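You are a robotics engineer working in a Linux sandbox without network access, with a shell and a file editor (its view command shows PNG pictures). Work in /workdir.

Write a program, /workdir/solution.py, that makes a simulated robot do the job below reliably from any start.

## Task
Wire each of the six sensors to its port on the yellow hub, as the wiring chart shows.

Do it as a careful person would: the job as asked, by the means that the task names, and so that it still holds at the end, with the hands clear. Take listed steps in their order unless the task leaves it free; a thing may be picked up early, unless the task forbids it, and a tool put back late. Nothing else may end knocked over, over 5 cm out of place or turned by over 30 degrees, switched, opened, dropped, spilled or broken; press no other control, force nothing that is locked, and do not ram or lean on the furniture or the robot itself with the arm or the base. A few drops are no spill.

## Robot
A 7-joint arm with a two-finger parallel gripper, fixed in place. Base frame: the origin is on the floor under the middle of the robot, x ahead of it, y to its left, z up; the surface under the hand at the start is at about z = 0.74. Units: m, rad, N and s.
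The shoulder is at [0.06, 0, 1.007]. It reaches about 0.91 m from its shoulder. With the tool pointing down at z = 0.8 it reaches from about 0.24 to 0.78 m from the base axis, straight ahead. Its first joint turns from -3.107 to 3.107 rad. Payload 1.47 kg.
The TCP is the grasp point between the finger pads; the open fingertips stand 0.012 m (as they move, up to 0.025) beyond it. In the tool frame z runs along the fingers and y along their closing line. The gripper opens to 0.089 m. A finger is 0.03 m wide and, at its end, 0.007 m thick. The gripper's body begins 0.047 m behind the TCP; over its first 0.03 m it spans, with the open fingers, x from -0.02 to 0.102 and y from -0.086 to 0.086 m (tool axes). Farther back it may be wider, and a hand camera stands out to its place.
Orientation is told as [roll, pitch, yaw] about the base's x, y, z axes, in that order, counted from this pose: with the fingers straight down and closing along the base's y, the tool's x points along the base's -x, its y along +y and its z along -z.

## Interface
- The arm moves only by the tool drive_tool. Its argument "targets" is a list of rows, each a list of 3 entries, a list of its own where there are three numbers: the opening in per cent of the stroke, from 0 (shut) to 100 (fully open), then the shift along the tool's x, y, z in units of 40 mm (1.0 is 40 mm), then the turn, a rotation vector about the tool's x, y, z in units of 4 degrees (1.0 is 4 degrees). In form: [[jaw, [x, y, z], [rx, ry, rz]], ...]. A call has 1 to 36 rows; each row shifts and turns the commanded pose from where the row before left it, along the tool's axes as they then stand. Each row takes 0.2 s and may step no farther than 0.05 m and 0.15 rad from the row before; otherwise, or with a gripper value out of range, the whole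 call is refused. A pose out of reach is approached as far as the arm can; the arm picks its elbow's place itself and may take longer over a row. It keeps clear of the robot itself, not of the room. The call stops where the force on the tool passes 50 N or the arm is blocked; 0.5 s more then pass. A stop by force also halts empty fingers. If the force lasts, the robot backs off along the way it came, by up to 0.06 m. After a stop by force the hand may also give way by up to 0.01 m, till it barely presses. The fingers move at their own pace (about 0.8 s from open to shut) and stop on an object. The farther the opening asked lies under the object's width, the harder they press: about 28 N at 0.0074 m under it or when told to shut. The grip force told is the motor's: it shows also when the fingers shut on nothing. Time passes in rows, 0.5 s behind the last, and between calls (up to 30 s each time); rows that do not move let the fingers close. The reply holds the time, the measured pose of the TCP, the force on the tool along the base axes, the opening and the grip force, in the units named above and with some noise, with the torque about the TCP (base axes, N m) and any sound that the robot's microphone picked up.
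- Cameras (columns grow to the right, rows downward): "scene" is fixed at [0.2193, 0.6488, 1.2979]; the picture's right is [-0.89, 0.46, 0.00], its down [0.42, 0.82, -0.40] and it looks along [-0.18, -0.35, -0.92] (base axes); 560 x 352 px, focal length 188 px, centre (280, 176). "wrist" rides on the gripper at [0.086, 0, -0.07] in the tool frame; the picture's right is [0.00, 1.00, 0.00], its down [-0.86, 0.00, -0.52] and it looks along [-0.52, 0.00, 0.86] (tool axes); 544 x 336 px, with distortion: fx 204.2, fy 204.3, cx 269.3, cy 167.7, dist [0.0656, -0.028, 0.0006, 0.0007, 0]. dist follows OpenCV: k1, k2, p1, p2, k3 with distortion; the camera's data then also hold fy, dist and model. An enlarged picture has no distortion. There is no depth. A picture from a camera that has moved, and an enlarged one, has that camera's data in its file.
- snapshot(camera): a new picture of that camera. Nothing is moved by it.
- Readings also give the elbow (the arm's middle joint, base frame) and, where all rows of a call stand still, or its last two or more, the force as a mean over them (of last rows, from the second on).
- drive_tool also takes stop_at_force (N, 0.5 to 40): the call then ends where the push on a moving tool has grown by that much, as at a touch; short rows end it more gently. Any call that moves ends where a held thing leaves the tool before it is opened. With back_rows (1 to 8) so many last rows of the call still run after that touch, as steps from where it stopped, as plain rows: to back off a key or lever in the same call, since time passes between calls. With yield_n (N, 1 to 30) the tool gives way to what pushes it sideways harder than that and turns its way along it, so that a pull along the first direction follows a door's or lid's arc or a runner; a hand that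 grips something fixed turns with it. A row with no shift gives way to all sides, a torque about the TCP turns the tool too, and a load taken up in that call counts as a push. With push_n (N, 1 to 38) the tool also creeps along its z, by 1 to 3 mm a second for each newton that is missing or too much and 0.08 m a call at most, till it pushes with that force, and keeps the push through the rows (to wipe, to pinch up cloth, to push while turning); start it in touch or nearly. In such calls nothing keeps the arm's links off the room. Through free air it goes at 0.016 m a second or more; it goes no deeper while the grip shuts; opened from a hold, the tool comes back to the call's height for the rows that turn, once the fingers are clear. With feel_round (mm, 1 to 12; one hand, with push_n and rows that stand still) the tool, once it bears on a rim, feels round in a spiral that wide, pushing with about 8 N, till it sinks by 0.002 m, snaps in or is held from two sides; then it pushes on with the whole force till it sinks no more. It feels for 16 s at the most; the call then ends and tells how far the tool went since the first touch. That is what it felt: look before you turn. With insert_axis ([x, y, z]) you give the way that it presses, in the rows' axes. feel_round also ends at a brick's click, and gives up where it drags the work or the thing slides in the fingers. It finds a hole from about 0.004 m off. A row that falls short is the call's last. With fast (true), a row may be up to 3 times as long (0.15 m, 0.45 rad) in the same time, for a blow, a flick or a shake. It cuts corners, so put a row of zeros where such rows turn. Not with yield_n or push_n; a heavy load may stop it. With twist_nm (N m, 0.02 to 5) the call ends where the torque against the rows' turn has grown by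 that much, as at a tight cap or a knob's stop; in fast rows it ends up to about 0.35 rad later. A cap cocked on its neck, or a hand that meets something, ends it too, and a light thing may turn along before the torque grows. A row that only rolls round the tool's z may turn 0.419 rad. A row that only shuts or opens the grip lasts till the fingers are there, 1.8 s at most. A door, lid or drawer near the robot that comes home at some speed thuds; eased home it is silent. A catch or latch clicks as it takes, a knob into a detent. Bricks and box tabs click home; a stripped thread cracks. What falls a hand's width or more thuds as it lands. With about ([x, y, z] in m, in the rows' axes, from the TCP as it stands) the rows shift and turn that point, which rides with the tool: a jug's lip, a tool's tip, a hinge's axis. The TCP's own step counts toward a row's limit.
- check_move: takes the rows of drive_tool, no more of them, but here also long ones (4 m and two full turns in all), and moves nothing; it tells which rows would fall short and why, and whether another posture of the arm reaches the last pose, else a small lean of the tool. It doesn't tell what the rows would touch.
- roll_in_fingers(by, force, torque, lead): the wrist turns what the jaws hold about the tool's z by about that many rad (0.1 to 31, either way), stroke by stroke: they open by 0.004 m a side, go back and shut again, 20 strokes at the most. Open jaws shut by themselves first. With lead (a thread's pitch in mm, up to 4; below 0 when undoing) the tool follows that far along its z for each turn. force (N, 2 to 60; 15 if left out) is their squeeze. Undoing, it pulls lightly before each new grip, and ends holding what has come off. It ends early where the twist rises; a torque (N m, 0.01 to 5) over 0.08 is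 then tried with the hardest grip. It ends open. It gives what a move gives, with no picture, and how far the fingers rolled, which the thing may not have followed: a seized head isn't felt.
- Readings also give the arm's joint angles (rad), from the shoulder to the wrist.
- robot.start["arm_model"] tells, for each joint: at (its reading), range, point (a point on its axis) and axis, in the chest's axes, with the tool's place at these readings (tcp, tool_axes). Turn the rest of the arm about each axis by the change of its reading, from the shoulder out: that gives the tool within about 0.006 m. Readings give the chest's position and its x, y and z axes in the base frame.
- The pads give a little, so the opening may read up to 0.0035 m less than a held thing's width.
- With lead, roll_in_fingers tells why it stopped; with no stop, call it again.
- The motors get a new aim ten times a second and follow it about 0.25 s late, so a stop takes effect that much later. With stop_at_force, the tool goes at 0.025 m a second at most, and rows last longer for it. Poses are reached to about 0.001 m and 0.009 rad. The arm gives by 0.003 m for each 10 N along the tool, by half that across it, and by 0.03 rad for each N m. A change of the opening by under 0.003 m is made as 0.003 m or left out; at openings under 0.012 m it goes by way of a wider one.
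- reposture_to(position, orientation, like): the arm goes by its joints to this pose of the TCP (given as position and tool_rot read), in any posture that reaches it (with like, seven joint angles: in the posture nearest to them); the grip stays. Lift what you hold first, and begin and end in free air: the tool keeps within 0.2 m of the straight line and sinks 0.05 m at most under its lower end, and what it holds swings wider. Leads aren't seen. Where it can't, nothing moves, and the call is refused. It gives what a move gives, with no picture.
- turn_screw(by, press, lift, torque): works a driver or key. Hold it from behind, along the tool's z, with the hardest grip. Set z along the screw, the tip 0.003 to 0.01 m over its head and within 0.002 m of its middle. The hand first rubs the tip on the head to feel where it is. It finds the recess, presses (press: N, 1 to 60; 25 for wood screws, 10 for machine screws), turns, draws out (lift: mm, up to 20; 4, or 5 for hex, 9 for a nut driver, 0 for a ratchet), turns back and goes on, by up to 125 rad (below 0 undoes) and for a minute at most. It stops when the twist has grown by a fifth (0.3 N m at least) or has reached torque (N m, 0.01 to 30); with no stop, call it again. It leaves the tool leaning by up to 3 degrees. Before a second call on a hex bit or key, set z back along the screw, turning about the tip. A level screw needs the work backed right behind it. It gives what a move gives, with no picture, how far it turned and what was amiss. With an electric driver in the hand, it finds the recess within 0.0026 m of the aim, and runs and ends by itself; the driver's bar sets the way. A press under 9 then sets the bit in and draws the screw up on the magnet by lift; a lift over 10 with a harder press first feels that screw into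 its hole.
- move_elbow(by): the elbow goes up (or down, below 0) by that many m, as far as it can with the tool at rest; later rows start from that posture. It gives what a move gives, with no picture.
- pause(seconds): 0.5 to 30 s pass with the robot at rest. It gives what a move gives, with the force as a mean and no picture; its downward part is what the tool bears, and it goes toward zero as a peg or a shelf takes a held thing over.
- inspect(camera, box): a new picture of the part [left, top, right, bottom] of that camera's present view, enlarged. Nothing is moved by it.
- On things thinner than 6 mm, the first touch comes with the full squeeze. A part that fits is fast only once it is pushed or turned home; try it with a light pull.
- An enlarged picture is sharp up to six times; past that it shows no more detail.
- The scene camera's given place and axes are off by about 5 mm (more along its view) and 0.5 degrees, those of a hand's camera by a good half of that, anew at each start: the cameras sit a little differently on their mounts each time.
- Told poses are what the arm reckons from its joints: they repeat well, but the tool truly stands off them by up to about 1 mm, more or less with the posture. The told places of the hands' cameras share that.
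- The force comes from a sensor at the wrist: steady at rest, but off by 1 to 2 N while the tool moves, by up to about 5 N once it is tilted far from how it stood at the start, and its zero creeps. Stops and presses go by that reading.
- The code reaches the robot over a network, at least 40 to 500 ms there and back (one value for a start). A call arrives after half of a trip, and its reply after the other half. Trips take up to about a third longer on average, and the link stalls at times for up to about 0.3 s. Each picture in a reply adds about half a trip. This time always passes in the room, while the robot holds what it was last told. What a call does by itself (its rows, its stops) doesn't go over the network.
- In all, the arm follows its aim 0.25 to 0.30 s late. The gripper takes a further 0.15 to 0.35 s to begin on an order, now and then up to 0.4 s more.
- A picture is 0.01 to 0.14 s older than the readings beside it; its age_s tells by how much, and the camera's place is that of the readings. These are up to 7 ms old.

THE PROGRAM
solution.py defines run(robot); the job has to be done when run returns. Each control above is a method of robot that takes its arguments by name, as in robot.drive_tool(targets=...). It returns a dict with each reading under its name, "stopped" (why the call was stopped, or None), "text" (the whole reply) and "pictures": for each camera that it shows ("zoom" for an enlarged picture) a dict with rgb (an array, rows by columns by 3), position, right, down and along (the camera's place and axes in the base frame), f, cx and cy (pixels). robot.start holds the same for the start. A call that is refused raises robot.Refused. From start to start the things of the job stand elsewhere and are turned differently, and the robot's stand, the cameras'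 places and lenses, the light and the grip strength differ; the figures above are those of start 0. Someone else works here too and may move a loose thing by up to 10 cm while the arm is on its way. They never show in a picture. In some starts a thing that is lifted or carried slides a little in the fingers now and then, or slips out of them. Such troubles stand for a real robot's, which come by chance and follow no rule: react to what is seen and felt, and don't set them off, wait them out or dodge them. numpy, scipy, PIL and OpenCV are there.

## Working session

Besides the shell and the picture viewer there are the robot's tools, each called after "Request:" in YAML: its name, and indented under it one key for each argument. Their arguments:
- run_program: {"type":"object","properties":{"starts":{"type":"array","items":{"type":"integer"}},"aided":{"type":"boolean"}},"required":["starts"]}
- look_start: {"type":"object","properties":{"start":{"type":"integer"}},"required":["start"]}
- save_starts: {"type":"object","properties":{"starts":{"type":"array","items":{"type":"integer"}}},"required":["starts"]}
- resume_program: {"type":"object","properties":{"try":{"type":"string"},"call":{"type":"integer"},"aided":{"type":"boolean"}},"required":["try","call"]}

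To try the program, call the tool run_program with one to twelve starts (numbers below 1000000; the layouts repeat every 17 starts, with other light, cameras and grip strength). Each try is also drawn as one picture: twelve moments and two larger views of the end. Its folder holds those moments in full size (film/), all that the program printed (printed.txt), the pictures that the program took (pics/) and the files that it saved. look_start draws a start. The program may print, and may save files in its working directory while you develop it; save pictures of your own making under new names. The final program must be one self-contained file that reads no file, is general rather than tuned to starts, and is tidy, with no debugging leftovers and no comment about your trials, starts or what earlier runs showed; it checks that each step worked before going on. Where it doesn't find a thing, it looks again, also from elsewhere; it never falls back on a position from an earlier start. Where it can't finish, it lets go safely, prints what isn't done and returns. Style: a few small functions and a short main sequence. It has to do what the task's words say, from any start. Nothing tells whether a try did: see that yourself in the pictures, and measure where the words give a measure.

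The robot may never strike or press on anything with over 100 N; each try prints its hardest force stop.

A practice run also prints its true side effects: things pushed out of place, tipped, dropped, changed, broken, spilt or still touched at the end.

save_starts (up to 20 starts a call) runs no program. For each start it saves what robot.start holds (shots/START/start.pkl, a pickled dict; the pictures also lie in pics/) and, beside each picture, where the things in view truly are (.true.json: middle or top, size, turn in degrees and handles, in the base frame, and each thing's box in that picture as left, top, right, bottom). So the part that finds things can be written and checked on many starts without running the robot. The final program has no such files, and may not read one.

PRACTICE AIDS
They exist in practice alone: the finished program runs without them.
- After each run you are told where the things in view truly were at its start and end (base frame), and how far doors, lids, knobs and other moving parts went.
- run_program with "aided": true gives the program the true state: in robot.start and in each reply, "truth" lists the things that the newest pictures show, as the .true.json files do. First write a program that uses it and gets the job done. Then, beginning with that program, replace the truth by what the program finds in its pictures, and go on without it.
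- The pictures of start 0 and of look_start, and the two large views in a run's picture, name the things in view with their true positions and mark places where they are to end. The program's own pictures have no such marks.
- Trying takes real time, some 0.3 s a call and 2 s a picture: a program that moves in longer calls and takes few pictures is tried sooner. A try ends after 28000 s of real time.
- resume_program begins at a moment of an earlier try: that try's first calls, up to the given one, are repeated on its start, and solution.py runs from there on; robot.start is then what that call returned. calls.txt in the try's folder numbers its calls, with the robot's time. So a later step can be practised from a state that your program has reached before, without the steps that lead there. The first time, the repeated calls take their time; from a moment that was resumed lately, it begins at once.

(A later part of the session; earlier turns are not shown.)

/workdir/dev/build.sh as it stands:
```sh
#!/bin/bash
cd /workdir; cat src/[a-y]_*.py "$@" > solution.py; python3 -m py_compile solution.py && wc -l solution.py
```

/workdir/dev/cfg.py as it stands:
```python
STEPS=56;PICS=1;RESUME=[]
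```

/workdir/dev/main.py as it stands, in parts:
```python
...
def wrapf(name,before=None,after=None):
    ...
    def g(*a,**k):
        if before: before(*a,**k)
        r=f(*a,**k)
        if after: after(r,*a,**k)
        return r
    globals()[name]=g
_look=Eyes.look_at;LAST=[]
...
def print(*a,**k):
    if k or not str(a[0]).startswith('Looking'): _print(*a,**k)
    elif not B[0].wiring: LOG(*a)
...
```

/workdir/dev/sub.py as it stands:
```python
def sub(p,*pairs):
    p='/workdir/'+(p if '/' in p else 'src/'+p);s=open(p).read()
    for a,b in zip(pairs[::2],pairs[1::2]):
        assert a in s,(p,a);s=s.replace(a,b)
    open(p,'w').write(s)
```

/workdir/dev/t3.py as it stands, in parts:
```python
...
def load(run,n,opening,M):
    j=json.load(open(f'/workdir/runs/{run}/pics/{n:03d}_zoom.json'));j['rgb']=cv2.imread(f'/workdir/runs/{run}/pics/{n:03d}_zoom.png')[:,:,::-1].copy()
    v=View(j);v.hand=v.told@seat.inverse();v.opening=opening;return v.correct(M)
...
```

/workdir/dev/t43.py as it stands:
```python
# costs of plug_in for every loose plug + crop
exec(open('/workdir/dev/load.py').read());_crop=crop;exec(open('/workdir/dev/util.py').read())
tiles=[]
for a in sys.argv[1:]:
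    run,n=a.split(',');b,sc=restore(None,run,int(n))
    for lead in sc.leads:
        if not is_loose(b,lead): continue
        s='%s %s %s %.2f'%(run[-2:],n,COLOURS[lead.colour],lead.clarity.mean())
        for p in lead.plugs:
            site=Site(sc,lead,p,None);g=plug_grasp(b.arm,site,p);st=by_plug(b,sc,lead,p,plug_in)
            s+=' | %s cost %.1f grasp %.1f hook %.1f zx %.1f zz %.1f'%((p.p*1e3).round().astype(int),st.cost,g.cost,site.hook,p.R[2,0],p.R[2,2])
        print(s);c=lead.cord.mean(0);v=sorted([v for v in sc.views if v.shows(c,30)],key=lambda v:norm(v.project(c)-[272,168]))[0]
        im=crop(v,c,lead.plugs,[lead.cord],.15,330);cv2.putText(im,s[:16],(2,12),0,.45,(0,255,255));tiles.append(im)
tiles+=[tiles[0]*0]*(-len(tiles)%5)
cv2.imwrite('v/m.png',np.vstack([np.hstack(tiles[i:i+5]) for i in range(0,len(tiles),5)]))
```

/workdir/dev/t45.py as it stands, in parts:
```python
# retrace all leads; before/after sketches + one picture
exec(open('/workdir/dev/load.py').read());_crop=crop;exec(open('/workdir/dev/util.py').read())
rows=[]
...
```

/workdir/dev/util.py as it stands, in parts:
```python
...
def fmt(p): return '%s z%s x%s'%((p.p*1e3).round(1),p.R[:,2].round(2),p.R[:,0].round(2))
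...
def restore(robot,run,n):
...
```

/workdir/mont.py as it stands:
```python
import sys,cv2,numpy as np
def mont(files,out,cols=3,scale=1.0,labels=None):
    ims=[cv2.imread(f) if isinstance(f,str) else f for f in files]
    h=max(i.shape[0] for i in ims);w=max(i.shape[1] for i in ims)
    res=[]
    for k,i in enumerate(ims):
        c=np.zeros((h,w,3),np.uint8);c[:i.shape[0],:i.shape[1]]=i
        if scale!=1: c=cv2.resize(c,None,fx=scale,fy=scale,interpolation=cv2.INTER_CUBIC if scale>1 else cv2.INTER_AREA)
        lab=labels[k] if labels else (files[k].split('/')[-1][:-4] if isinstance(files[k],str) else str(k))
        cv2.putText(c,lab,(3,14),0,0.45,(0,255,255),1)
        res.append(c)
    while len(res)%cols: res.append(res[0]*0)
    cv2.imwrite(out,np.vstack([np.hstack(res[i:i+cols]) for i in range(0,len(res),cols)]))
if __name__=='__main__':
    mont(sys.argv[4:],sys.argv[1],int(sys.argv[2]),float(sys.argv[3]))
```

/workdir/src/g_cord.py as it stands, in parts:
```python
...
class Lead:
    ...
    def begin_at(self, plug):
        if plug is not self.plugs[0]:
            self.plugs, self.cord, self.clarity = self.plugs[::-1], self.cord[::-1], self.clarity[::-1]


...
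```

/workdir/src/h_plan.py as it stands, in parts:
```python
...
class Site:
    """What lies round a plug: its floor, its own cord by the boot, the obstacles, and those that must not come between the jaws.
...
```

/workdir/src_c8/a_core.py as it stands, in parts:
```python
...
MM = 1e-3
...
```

```bash
cd /workdir; python3 - <<'EOF'
exec(open('/workdir/dev/sub.py').read())
sub('dev/util.py',"            return r\n        return g","""            if k in('drive_tool','move_elbow','reposture_to'):
                with open('moves.txt','a') as f: print(s.n,k[:5],len(kw.get('targets',())),'%.1f'%s.t,np.round(r['position'],3),np.round(r['joint angles'],2),np.round(r['ft_force'],0),'|'.join(l[:160] for l in r['text'].split('\\n') if not l.startswith(('t:','position','tool_rot','ft_','moment','opening','grip_','joint','elbow','chest'))),file=f)
            return r
        return g""")
EOF
echo "STEPS=1;PICS=1;RESUME=[('031_start32',40)]" > dev/cfg.py; dev/build.sh dev/util.py dev/main.py; grep -h -B2 "50 N\|passed" runs/031_start29/log.txt | head; grep -E "^   call" runs/031_start29/log.txt runs/031_start31/log.txt | grep stopped | cut -c1-150
```

```text
2332 solution.py
runs/031_start29/log.txt:   call 226 stopped in row 36: the force on the tool [] [-0.1 -2.6 -0.5] open 0.0137
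runs/031_start29/log.txt:   call 533 stopped in row 30: the force on the tool [] [-0.9 -1.3 -0.6] open 0.0080
runs/031_start29/log.txt:   call 681 stopped in row 3: the force on the tool  ['heard: snap'] [-1.   0.6  0.9] open 0.0000
runs/031_start29/log.txt:   call 726 stopped in row 34: the force on the tool [] [ 1.   0.7 -0.9] open 0.0080
runs/031_start29/log.txt:   call 853 stopped in row 1: the force on the tool  [] [ 0.   0.7 -0.9] open 0.0080
runs/031_start29/log.txt:   call 1031 stopped in row 36: the force on the tool [] [ 2.4  0.8 -0.9] open 0.0080
runs/031_start29/log.txt:   call 1071 stopped in row 5: the force on the tool  [] [ 4.2  1.7 -0.6] open 0.0141
runs/031_start29/log.txt:   call 1192 stopped in row 1: the force on the tool  [] [-0.4  0.5  0.2] open 0.0080
runs/031_start29/log.txt:   call 1310 stopped in row 34: the force on the tool [] [-0.9 -2.5 -1. ] open 0.0137
runs/031_start31/log.txt:   call 360 stopped in row 1: the force on the tool  [] [-0.1  0.   0. ] open 0.0077
runs/031_start31/log.txt:   call 429 stopped in row 9: the held thing left th [] [0.3 0.  0.3] open 0.0000
runs/031_start31/log.txt:   call 609 stopped in row 3: the force on the tool  [] [-0.4 -0.2  0.7] open 0.0205
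runs/031_start31/log.txt:   call 1052 stopped in row 5: the force on the tool  [] [ 1.6 -3.7  0.4] open 0.0080
runs/031_start31/log.txt:   call 1707 stopped in row 6: the force on the tool  [] [-1.2  0.   0.6] open 0.0035
runs/031_start31/log.txt:   call 2338 stopped in row 3: the force on the tool  ['heard: snap'] [-1.8  0.4  0.6] open 0.0000
runs/031_start31/log.txt:   call 2383 stopped in row 7: the force on the tool  [] [-0.5 -2.4 -0.4] open 0.0080
runs/031_start31/log.txt:   call 2386 stopped in row 3: the force on the tool  [] [-0.1 -3.8 -2.3] open 0.0080
runs/031_start31/log.txt:   call 2448 stopped in row 6: the force on the tool  [] [ 0.3 -3.5  0.4] open 0.0134
runs/031_start31/log.txt:   call 2587 stopped in row 1: the force on the tool  [] [-1.2 -0.3  0.4] open 0.0080
```

Request:
resume_program:
  try: "031_start32"
  call: 40

```text
start 32: the program ran to its end; ended at 60 s after 0 calls; force stops 0; side effects: none; picture: runs/032_start32/film.png
truly, at the start (base frame, m): yellow sensor lead middle [0.64, -0.38, 0.764]; orange sensor plug middle [0.675, -0.392, 0.746], turned -118.0 degrees; orange sensor plug middle [0.667, -0.283, 0.746], turned -57.0 degrees; white sensor lead middle [0.575, -0.402, 0.757]; orange sensor plug middle [0.606, -0.316, 0.748], turned 145.0 degrees; orange sensor plug middle [0.468, -0.383, 0.752], turned -122.0 degrees; black sensor lead middle [0.421, -0.369, 0.806]; orange sensor plug middle [0.399, -0.436, 0.748], turned 107.0 degrees; orange sensor plug middle [0.439, -0.405, 0.749], turned -48.0 degrees; green sensor lead middle [0.323, -0.585, 0.777]; orange sensor plug middle [0.341, -0.5, 0.749], turned -41.0 degrees; orange sensor plug middle [0.283, -0.705, 0.746], turned 111.0 degrees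; red sensor lead middle [0.241, -0.707, 0.768]; orange sensor plug middle [0.285, -0.566, 0.753], turned -153.0 degrees; orange sensor plug middle [0.135, -0.778, 0.747], turned 162.0 degrees; purple sensor lead middle [0.136, -0.698, 0.776]
truly, at the end (base frame, m): yellow sensor lead middle [0.64, -0.38, 0.764]; orange sensor plug middle [0.675, -0.392, 0.746], turned -118.0 degrees; orange sensor plug middle [0.667, -0.283, 0.746], turned -57.0 degrees; white sensor lead middle [0.575, -0.402, 0.757]; orange sensor plug middle [0.606, -0.316, 0.748], turned 145.0 degrees; orange sensor plug middle [0.468, -0.383, 0.752], turned -122.0 degrees; black sensor lead middle [0.421, -0.369, 0.806]; orange sensor plug middle [0.439, -0.405, 0.749], turned -48.0 degrees
EXC
seated 0 steps 1 t 0 real 11
```

```bash
cd /workdir; tail -20 runs/032_start32/log.txt; grep -B6 -A4 "call 681 " runs/031_start29/log.txt | cut -c1-200;  grep -B6 -A4 "call 2338 " runs/031_start31/log.txt | cut -c1-200
```

```text
    r=f(*a,**k)
  File "solution.py", line 1668, in take
    views = close_looks(bench, hand.moved(-0.06 * hand.R[:, 2]), target)
  File "solution.py", line 1626, in close_looks
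    if not arm.travel(pose, 0 if views else CLEAR):
           ~~~~~~~~~~^^^^^^^^^^^^^^^^^^^^^^^^^^^^^
  File "solution.py", line 345, in travel
    return self.move(*self.route(*goals, goal), **options)
           ~~~~~~~~~^^^^^^^^^^^^^^^^^^^^^^^^^^^^^^^^^^^^^^
  File "solution.py", line 319, in move
    return self.drive(self.rows(poses, step), **options)
           ~~~~~~~~~~^^^^^^^^^^^^^^^^^^^^^^^^^^^^^^^^^^^
  File "solution.py", line 314, in drive
    if self.note(self.robot.drive_tool(targets=rows[k:k + 36], **options))["stopped"]:
                 ~~~~~~~~~~~~~~~~~~~~~^^^^^^^^^^^^^^^^^^^^^^^^^^^^^^^^^^^
  File "solution.py", line 2173, in g
    s.n+=1;r=f(**kw);s.t=r.get('t',s.t)
             ^
UnboundLocalError: cannot access local variable 'f' where it is not associated with a value

 push 658 socket 4 heading 0.15
  held 660 found 0.76 tip moved [-8.4  0.6  3.2] roll 0.02 pitch 0.02 x 24.1 depth [5.5 5.2] open 8.0
  held 662 found 0.75 tip moved [-0.2 -0.  -0.2] roll 0.02 pitch 0.03 x 23.7 depth [5.6 5.3] open 8.0
  press False 0.2:0 3.1:2 6.5:7(-2,-0|-0.6,-0.8) 12.1:7(-3,-0|-0.0,0.1) 15.6:8 15.8:1
  held 669 found 0.75 tip moved [-0.9  0.5 -9. ] roll 0.00 pitch 0.08 x 21.1 depth [14.2 13.2] open 7.6
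 home 671 4
   call 681 stopped in row 3: the force on the tool  ['heard: snap'] [-1.   0.6  0.9] open 0.0000
  cap True 0.4:0 4.7:-0 7.3:2(0,-0|0.1,0.6) 7.5:12(-1,0|1.9,0.7) 8.0:18 8.6:24 12.9:2 12.7:1
  cap False -0.2:0 4.6:0 9.6:1(-0,-0|0.5,0.4) 12.9:4(-1,0|0.6,-0.1) 13.0:12 13.1:19 13.1:27 13.1:34 13.1:7
== call 714 t=1133 real 1439 seated [1, 2, 3, 4, 6, 7, 10] views 14 plugs 12 g2:0.78 r2:0.60 y2:0.55 b2:0.54 p2:0.52 w2:0.44
 step straighten (11, 4) 1.8
 push 2314 socket 0 heading 0.00
  held 2316 found 0.71 tip moved [-2.1  0.6  3.4] roll 0.01 pitch 0.12 x 23.2 depth [4.5 3. ] open 8.0
  held 2318 found 0.74 tip moved [-0.   0.4  0.2] roll 0.02 pitch 0.13 x 23.1 depth [4.3 2.8] open 8.0
  press False -0.2:0 4.9:1 6.8:6(-3,-1|-0.6,0.6) 8.9:11(-6,-0|-0.4,0.3) 9.1:19 10.4:23 10.6:3
  held 2326 found 0.84 tip moved [-2.7  0.8 -1.2] roll -0.00 pitch 0.07 x 22.6 depth [6.2 5.4] open 8.0
 home 2328 0
   call 2338 stopped in row 3: the force on the tool  ['heard: snap'] [-1.8  0.4  0.6] open 0.0000
  cap True -0.2:0 4.8:-0 8.3:3(0,1|0.1,-0.0) 8.2:9(-1,0|1.5,0.5) 8.3:16 8.4:22 13.0:1 13.2:0
  cap False 0.1:0 5.5:-0 9.8:0(0,-0|0.2,0.1) 13.2:2(0,-0|0.3,0.1) 13.2:9 13.1:17 13.1:24 13.3:31 13.2:8
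== call 2372 t=4602 real 5196 seated [0, 1, 2, 3, 4, 6, 7, 10, 11] views 14 plugs 11 g2:0.78 y2:0.68 p2:0.54 b2:0.43 w2:0.15 r1:0.16
 step straighten (8, 0) 1.8
```

```bash
cd /workdir; sed -i "s/with open('moves.txt','a') as f: print(\(.*\),file=f)/with open('moves.txt','a') as o: print(\1,file=o)/" dev/util.py; dev/build.sh dev/util.py dev/main.py
```

```text
2332 solution.py
```

Request:
resume_program:
  try: "031_start32"
  call: 40

```text
start 32: the program ran to its end; ended at 164 s after 77 calls; force stops 0; side effects: none; picture: runs/033_start32/film.png
truly, at the start (base frame, m): yellow sensor lead middle [0.64, -0.38, 0.764]; orange sensor plug middle [0.675, -0.392, 0.746], turned -118.0 degrees; orange sensor plug middle [0.667, -0.283, 0.746], turned -57.0 degrees; white sensor lead middle [0.575, -0.402, 0.757]; orange sensor plug middle [0.606, -0.316, 0.748], turned 145.0 degrees; orange sensor plug middle [0.468, -0.383, 0.752], turned -122.0 degrees; black sensor lead middle [0.421, -0.369, 0.806]; orange sensor plug middle [0.399, -0.436, 0.748], turned 107.0 degrees; orange sensor plug middle [0.439, -0.405, 0.749], turned -48.0 degrees; green sensor lead middle [0.323, -0.585, 0.777]; orange sensor plug middle [0.341, -0.5, 0.749], turned -41.0 degrees; orange sensor plug middle [0.283, -0.705, 0.746], turned 111.0 degrees; red sensor lead middle [0.241, -0.707, 0.768]; orange sensor plug middle [0.285, -0.566, 0.753], turned -153.0 degrees; orange sensor plug middle [0.135, -0.778, 0.747], turned 162.0 degrees; purple sensor lead middle [0.136, -0.698, 0.776]
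truly, at the end (base frame, m): yellow sensor lead middle [0.64, -0.38, 0.764]; orange sensor plug middle [0.675, -0.392, 0.746], turned -118.0 degrees; orange sensor plug middle [0.667, -0.283, 0.746], turned -57.0 degrees; white sensor lead middle [0.575, -0.402, 0.757]; orange sensor plug middle [0.606, -0.316, 0.748], turned 145.0 degrees; orange sensor plug middle [0.468, -0.383, 0.752], turned -122.0 degrees; black sensor lead middle [0.421, -0.369, 0.806]; orange sensor plug middle [0.399, -0.436, 0.748], turned 107.0 degrees; orange sensor plug middle [0.439, -0.405, 0.749], turned -48.0 degrees; green sensor lead middle [0.323, -0.585, 0.777]; orange sensor plug middle [0.341, -0.5, 0.749], turned -41.0 degrees; orange sensor plug middle [0.283, -0.705, 0.746], turned 111.0 degrees; red sensor lead middle [0.241, -0.707, 0.768]; orange sensor plug middle [0.285, -0.566, 0.753], turned -153.0 degrees; orange sensor plug middle [0.135, -0.778, 0.747], turned 162.0 degrees; purple sensor lead middle [0.136, -0.698, 0.776]
truly, parts that move: mailer right inner wall turns from 90 (shut) to 0 (open) degrees: 0 at the start, 0 to 0 on the way, 0 at the end; mailer right wall top turns from 90 (shut) to 0 (open) degrees: 0 at the start, 0 to 0 on the way, 0 at the end
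seated 0 steps 2 t 163 real 67
```

```bash
cd /workdir; head -8 runs/033_start32/log.txt | cut -c1-200; cut -c1-330 runs/033_start32/moves.txt | head -40
```

```text
== call 40 t=0 real 7 seated [] views 22 plugs 12 r2:0.79 g2:0.80 y2:0.79 w2:0.72 b2:0.56 p2:0.51
 step plug_in (3, 7) 1.5
 take yellow plug w8 roll 1.61 cost 0.5 at [141, 382, 24] z [ 0.04 -0.01 -1.  ]
  colours [ 1.4 -0.9  0.2 -0.9 -0.7 -0.9]
 SETBACK 51 the fingers did not close on the thing at [143, 330, 219] F [ 0.1 -0.5  0.2] open 0.0
== call 117 t=163 real 67 seated [] views 32 plugs 12 y2:0.83 r2:0.81 g2:0.77 w2:0.72 b2:0.59 p2:0.61
41 drive 14 73.2 [ 0.652 -0.328  0.973] [ 0.21  1.43 -1.93  1.21  1.58  1.74  3.06] [-0. -1.  0.] out of reach, approached as far as the arm can: row 10 (row 10: joint 7 at its end (1 is at the shoulder); short by 0.035 m and 0.052 rad)
43 drive 4 74.8 [ 0.652 -0.326  0.969] [ 0.22  1.41 -1.9   1.22  1.56  1.71  3.06] [ 0. -0.  0.] out of reach, approached as far as the arm can: row 1 (row 1: joint 7 at its end (1 is at the shoulder); short by 0.034 m and 0.035 rad)
45 drive 6 76.7 [ 0.652 -0.326  0.965] [ 0.21  1.44 -1.93  1.22  1.6   1.74  3.06] [ 0. -0.  0.] out of reach, approached as far as the arm can: row 1 (row 1: joint 7 at its end (1 is at the shoulder); short by 0.036 m and 0.052 rad)
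46 drive 1 77.7 [ 0.653 -0.326  0.964] [ 0.21  1.44 -1.93  1.22  1.6   1.74  3.06] [ 0. -0.  0.] 
47 drive 1 78.8 [ 0.653 -0.326  0.963] [ 0.21  1.44 -1.92  1.22  1.6   1.74  3.06] [-0. -0.  0.] 
48 drive 1 79.9 [ 0.653 -0.326  0.962] [ 0.21  1.44 -1.92  1.22  1.6   1.74  3.06] [0. 0. 0.] 
49 drive 1 81.0 [ 0.653 -0.326  0.961] [ 0.21  1.44 -1.92  1.22  1.6   1.73  3.06] [ 0. -0.  0.] 
50 drive 1 82.1 [ 0.653 -0.326  0.96 ] [ 0.21  1.45 -1.92  1.22  1.6   1.73  3.06] [ 0. -0.  0.] 
51 drive 1 83.6 [ 0.653 -0.326  0.96 ] [ 0.21  1.45 -1.92  1.22  1.6   1.73  3.06] [ 0. -0.  0.] mean force: [0.06, -0.47, 0.16]
54 drive 25 90.9 [ 0.674 -0.29   0.93 ] [ 0.46  1.69 -1.98  1.58  1.82  1.54 -0.26] [-0. -0.  0.] 
55 move_ 0 92.9 [ 0.674 -0.289  0.929] [ 0.45  0.83 -1.13  1.63  0.84  0.76 -0.1 ] [-1.  0.  1.] 
58 drive 5 96.0 [ 0.518 -0.192  0.93 ] [ 1.33  0.62 -1.71  2.37  0.79  0.56 -0.11] [ 0. -0.  1.] 
59 move_ 0 97.7 [ 0.518 -0.192  0.93 ] [ 1.57  0.25 -1.93  2.42  0.07  0.4   0.41] [-0.  0.  1.] out of reach, approached as far as the arm can: row 1
62 drive 3 100.3 [ 0.391 -0.19   0.953] [ 1.89  0.47 -2.46  2.46  0.34  0.97  0.  ] [-0. -1.  1.] 
63 move_ 0 101.6 [ 0.39  -0.19   0.953] [ 2.06  0.42 -2.61  2.46  0.23  0.95  0.08] [ 0. -0.  0.] out of reach, approached as far as the arm can: row 1
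66 drive 4 104.3 [ 0.42  -0.05   0.941] [ 2.26  0.65 -2.36  2.61  0.4   0.86  0.38] [ 0. -0.  0.] 
67 move_ 0 105.8 [ 0.42  -0.051  0.941] [ 2.72  0.5  -2.79  2.62  0.01  0.8   0.68] [ 0. -0.  0.] out of reach, approached as far as the arm can: row 1
70 drive 6 111.2 [ 0.252 -0.22   0.941] [ 1.45  1.12 -2.43  2.81  0.82  1.19 -0.74] [ 0. -0.  0.] 
71 move_ 0 112.6 [ 0.251 -0.219  0.941] [ 1.68  0.98 -2.59  2.84  0.62  1.03 -0.57] [ 0. -0.  0.] out of reach, approached as far as the arm can: row 1
74 drive 4 116.1 [ 0.221 -0.359  0.952] [ 1.33  0.38 -2.54  2.42  0.3   0.96 -0.61] [ 0. -1.  0.] 
75 move_ 0 117.5 [ 0.221 -0.359  0.952] [ 1.62  0.33 -2.81  2.42  0.18  0.94 -0.51] [-0. -1.  0.] out of reach, approached as far as the arm can: row 1
78 drive 4 121.1 [ 0.081 -0.391  0.942] [ 1.15  0.38 -2.77  2.52  0.43  0.86 -1.11] [-0. -0.  0.] 
79 move_ 0 122.3 [ 0.081 -0.391  0.942] [ 1.15  0.38 -2.77  2.52  0.43  0.86 -1.11] [-0. -0.  0.] out of reach, approached as far as the arm can: row 1
82 drive 4 125.2 [ 0.051 -0.53   0.952] [ 0.92 -0.2  -2.48  1.9  -0.06  1.01 -0.77] [-0. -0. -0.] 
83 move_ 0 126.3 [ 0.051 -0.53   0.952] [ 0.92 -0.2  -2.48  1.91 -0.06  1.01 -0.77] [ 0. -1.  0.] out of reach, approached as far as the arm can: row 1
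86 drive 4 129.2 [-0.09  -0.559  0.941] [ 0.76 -0.35 -2.61  1.77  0.06  0.95 -1.12] [-1. -0. -0.] 
87 move_ 0 130.4 [-0.089 -0.559  0.941] [ 0.76 -0.34 -2.61  1.78  0.06  0.95 -1.12] [-0. -0. -0.] out of reach, approached as far as the arm can: row 1
90 drive 4 134.0 [ 0.051 -0.658  0.931] [ 0.97 -0.55 -2.52  1.64  0.06  0.75 -0.94] [-0. -0.  0.] 
91 move_ 0 135.4 [ 0.051 -0.657  0.93 ] [ 1.16 -0.5  -2.76  1.63  0.25  0.76 -1.05] [-0.  0.  0.] out of reach, approached as far as the arm can: row 1
94 drive 5 139.1 [ 0.209 -0.504  0.931] [ 1.06 -0.02 -2.39  2.27  0.45  0.51 -0.9 ] [-0. -0.  0.] 
95 move_ 0 140.3 [ 0.209 -0.504  0.931] [ 1.06 -0.02 -2.39  2.27  0.45  0.51 -0.9 ] [-0. -0.  0.] out of reach, approached as far as the arm can: row 1
98 drive 5 143.3 [ 0.363 -0.346  0.929] [ 1.36  0.36 -2.19  2.53  0.71  0.45 -0.59] [-0.  0.  0.] 
99 move_ 0 144.7 [ 0.363 -0.347  0.93 ] [ 1.51  0.3  -2.34  2.54  0.58  0.41 -0.51] [-0.  0. -0.] out of reach, approached as far as the arm can: row 1
102 drive 5 148.4 [ 0.548 -0.416  0.931] [ 1.73 -0.47 -2.35  1.85 -0.66  0.58  0.53] [-0. -0.  0.] 
103 move_ 0 149.7 [ 0.547 -0.416  0.931] [ 1.86 -0.41 -2.5   1.87 -0.53  0.54  0.45] [-0.  0.  0.] out of reach, approached as far as the arm can: row 1
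106 drive 5 152.8 [ 0.414 -0.553  0.93 ] [ 1.49 -0.5  -2.43  1.79 -0.37  0.54 -0.02] [-1. -0.  0.] 
107 move_ 0 154.1 [ 0.413 -0.553  0.93 ] [ 1.62 -0.45 -2.58  1.8  -0.22  0.52 -0.12] [-0. -0.  0.] out of reach, approached as far as the arm can: row 1
110 drive 5 157.2 [ 0.278 -0.686  0.93 ] [ 1.42 -0.71 -2.58  1.41 -0.18  0.72 -0.44] [-1. -0.  0.] 
111 move_ 0 158.5 [ 0.278 -0.686  0.93 ] [ 1.53 -0.66 -2.74  1.42 -0.02  0.71 -0.54] [-0. -0.  0.] out of reach, approached as far as the arm can: row 1
114 drive 5 161.8 [ 0.171 -0.802  0.93 ] [ 1.53 -1.13 -2.65  0.63 -0.42  1.   -0.05] [-0. -0.  0.] 
```

```bash
cd /workdir; cat dev/show.py; python3 dev/show.py 031_start34,2558,0.05,-0.12,0.14 031_start34,1574,-0.02,-0.2,0.14 031_start34,3323,0.05,-0.12,0.14
```

```text
# usage: show.py run call x y [n] [size]  -> sketch + crops round a place
exec(open('/workdir/dev/load.py').read());_crop=crop;exec(open('/workdir/dev/util.py').read())
def panel(run,n,c,k=3,size=.13,out=380):
    b,sc=restore(None,run,n);c=np.array(c,float)
    ims=[cv2.resize(sketch(sc.leads,sc.plugs),(out*960//580,out),interpolation=cv2.INTER_AREA)]
    for v in views_of(sc.views,c,k): ims.append(crop(v,c,sc.plugs,[l.cord for l in sc.leads],size,out))
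    ims+=[np.zeros((out,out,3),np.uint8)]*(k+1-len(ims))
    cv2.putText(ims[0],'%s %d'%(run,n),(3,14),0,.5,(0,255,255))
    return np.hstack(ims)
if __name__=='__main__':
    rows=[]
    for a in sys.argv[1:]:
        a=a.split(',');rows.append(panel(a[0],int(a[1]),[float(a[2]),float(a[3]),.02],3,float(a[4]) if len(a)>4 else .13))
    cv2.imwrite('v/m.png',np.vstack(rows))
```

View /workdir/v/m.png

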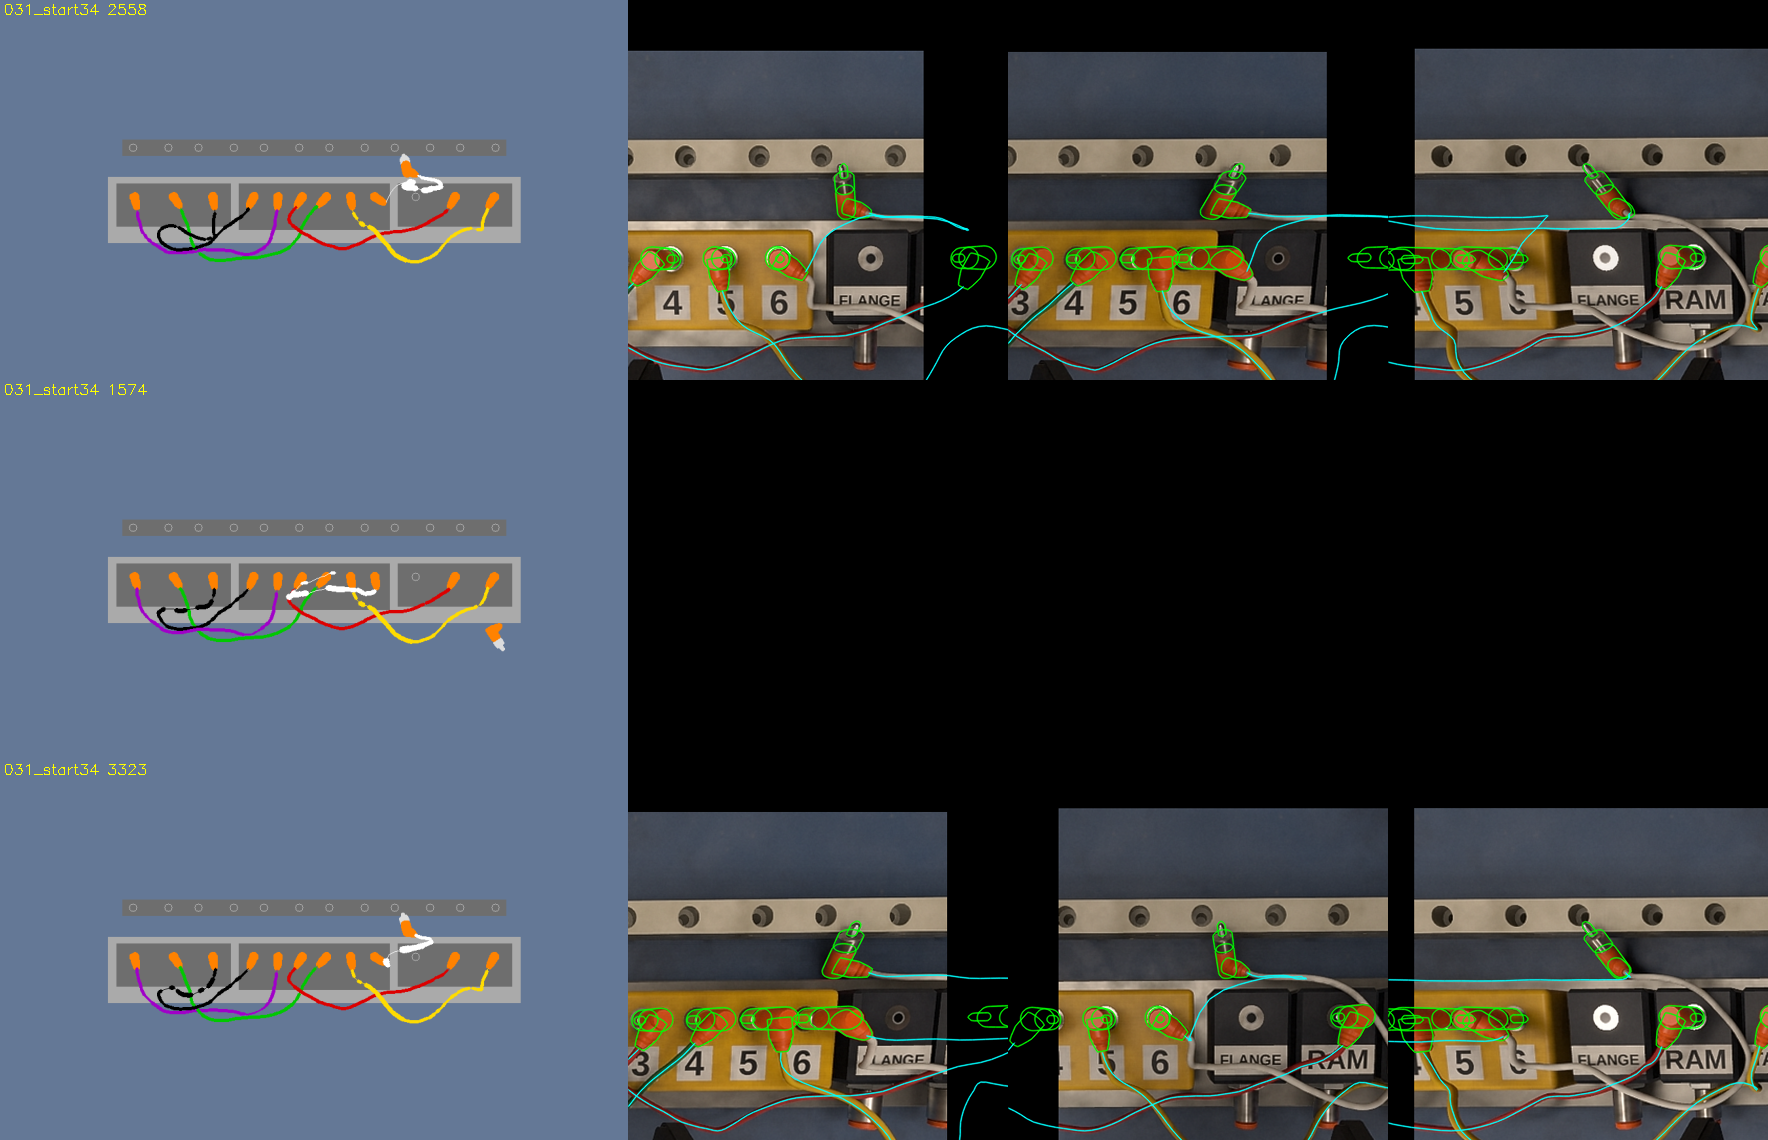

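```bash
cd /workdir; python3 dev/t43.py 031_start35,1856 031_start35,1922 031_start35,1989 031_start35,2050 031_start35,2120 031_start35,2181 031_start35,2250 031_start34,614 031_start34,683 031_start34,749| grep -v "35.*yellow\|34.*yellow\|34.*white"; cat > /tmp/t.py <<'EOF'
exec(open('/workdir/dev/load.py').read());exec(open('/workdir/dev/util.py').read())
b,sc=restore(None,'031_start34',2558);lead=[l for l in sc.leads if l.colour==1][0];lead.begin_at(b.seated[5]);p=lead.plugs[1];print(fmt(p))
site=Site(sc,lead,p,0.)
for k in (side_grasp,boot_grasp):
    for o in (26,20): print(k(b.arm,site,p,o*MM).cost)
EOF
python3 /tmp/t.py
```

```text
35 1856 green 0.72 | [129 130   7] cost inf grasp inf hook 2.6 zx 0.3 zz -0.1 | [180 -35   7] cost inf grasp inf hook 1.7 zx -0.3 zz 0.0
35 1922 green 0.74 | [119 186   7] cost inf grasp inf hook 2.0 zx -0.2 zz 0.0 | [116  26   7] cost inf grasp inf hook 1.8 zx -0.1 zz -0.0
35 1989 green 0.77 | [138 183   7] cost inf grasp inf hook 1.4 zx -0.2 zz -0.0 | [119   5   6] cost inf grasp inf hook 1.8 zx -0.0 zz -0.2
35 2050 green 0.73 | [143 168   7] cost 4.6 grasp 4.6 hook 1.3 zx -0.2 zz -0.0 | [176 -25   7] cost inf grasp inf hook 1.8 zx -0.2 zz -0.1
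35 2120 green 0.75 | [117  24   8] cost inf grasp inf hook 1.9 zx -0.2 zz 0.1 | [139 181   6] cost inf grasp inf hook 1.3 zx 0.4 zz -0.1
35 2181 green 0.82 | [94 82  7] cost inf grasp inf hook 1.8 zx 1.0 zz 0.0 | [167 305   9] cost inf grasp inf hook 1.4 zx -0.1 zz -0.2
35 2250 green 0.66 | [141 168  10] cost 2.7 grasp 2.7 hook 1.4 zx -0.1 zz -0.7
34 614 black 0.73 | [113  26   7] cost inf grasp inf hook 2.3 zx 0.4 zz -0.2 | [ 149 -167    6] cost 5.7 grasp 4.1 hook 2.6 zx 0.5 zz 0.0
34 683 black 0.73 | [120  86   8] cost 6.3 grasp 5.0 hook 2.4 zx -0.2 zz -0.3 | [ 95 -10   7] cost 6.7 grasp 5.0 hook 2.6 zx 0.3 zz 0.0
34 749 black 0.73 | [95 71  7] cost 5.3 grasp 4.3 hook 2.2 zx -0.1 zz -0.6 | [120 -60   8] cost 3.0 grasp 1.6 hook 2.4 zx -0.2 zz 0.0
[  39.8 -141.7   10.2] z[-0.72 -0.15 -0.68] x[-0.33 -0.79  0.52]
inf
inf
inf
inf
```

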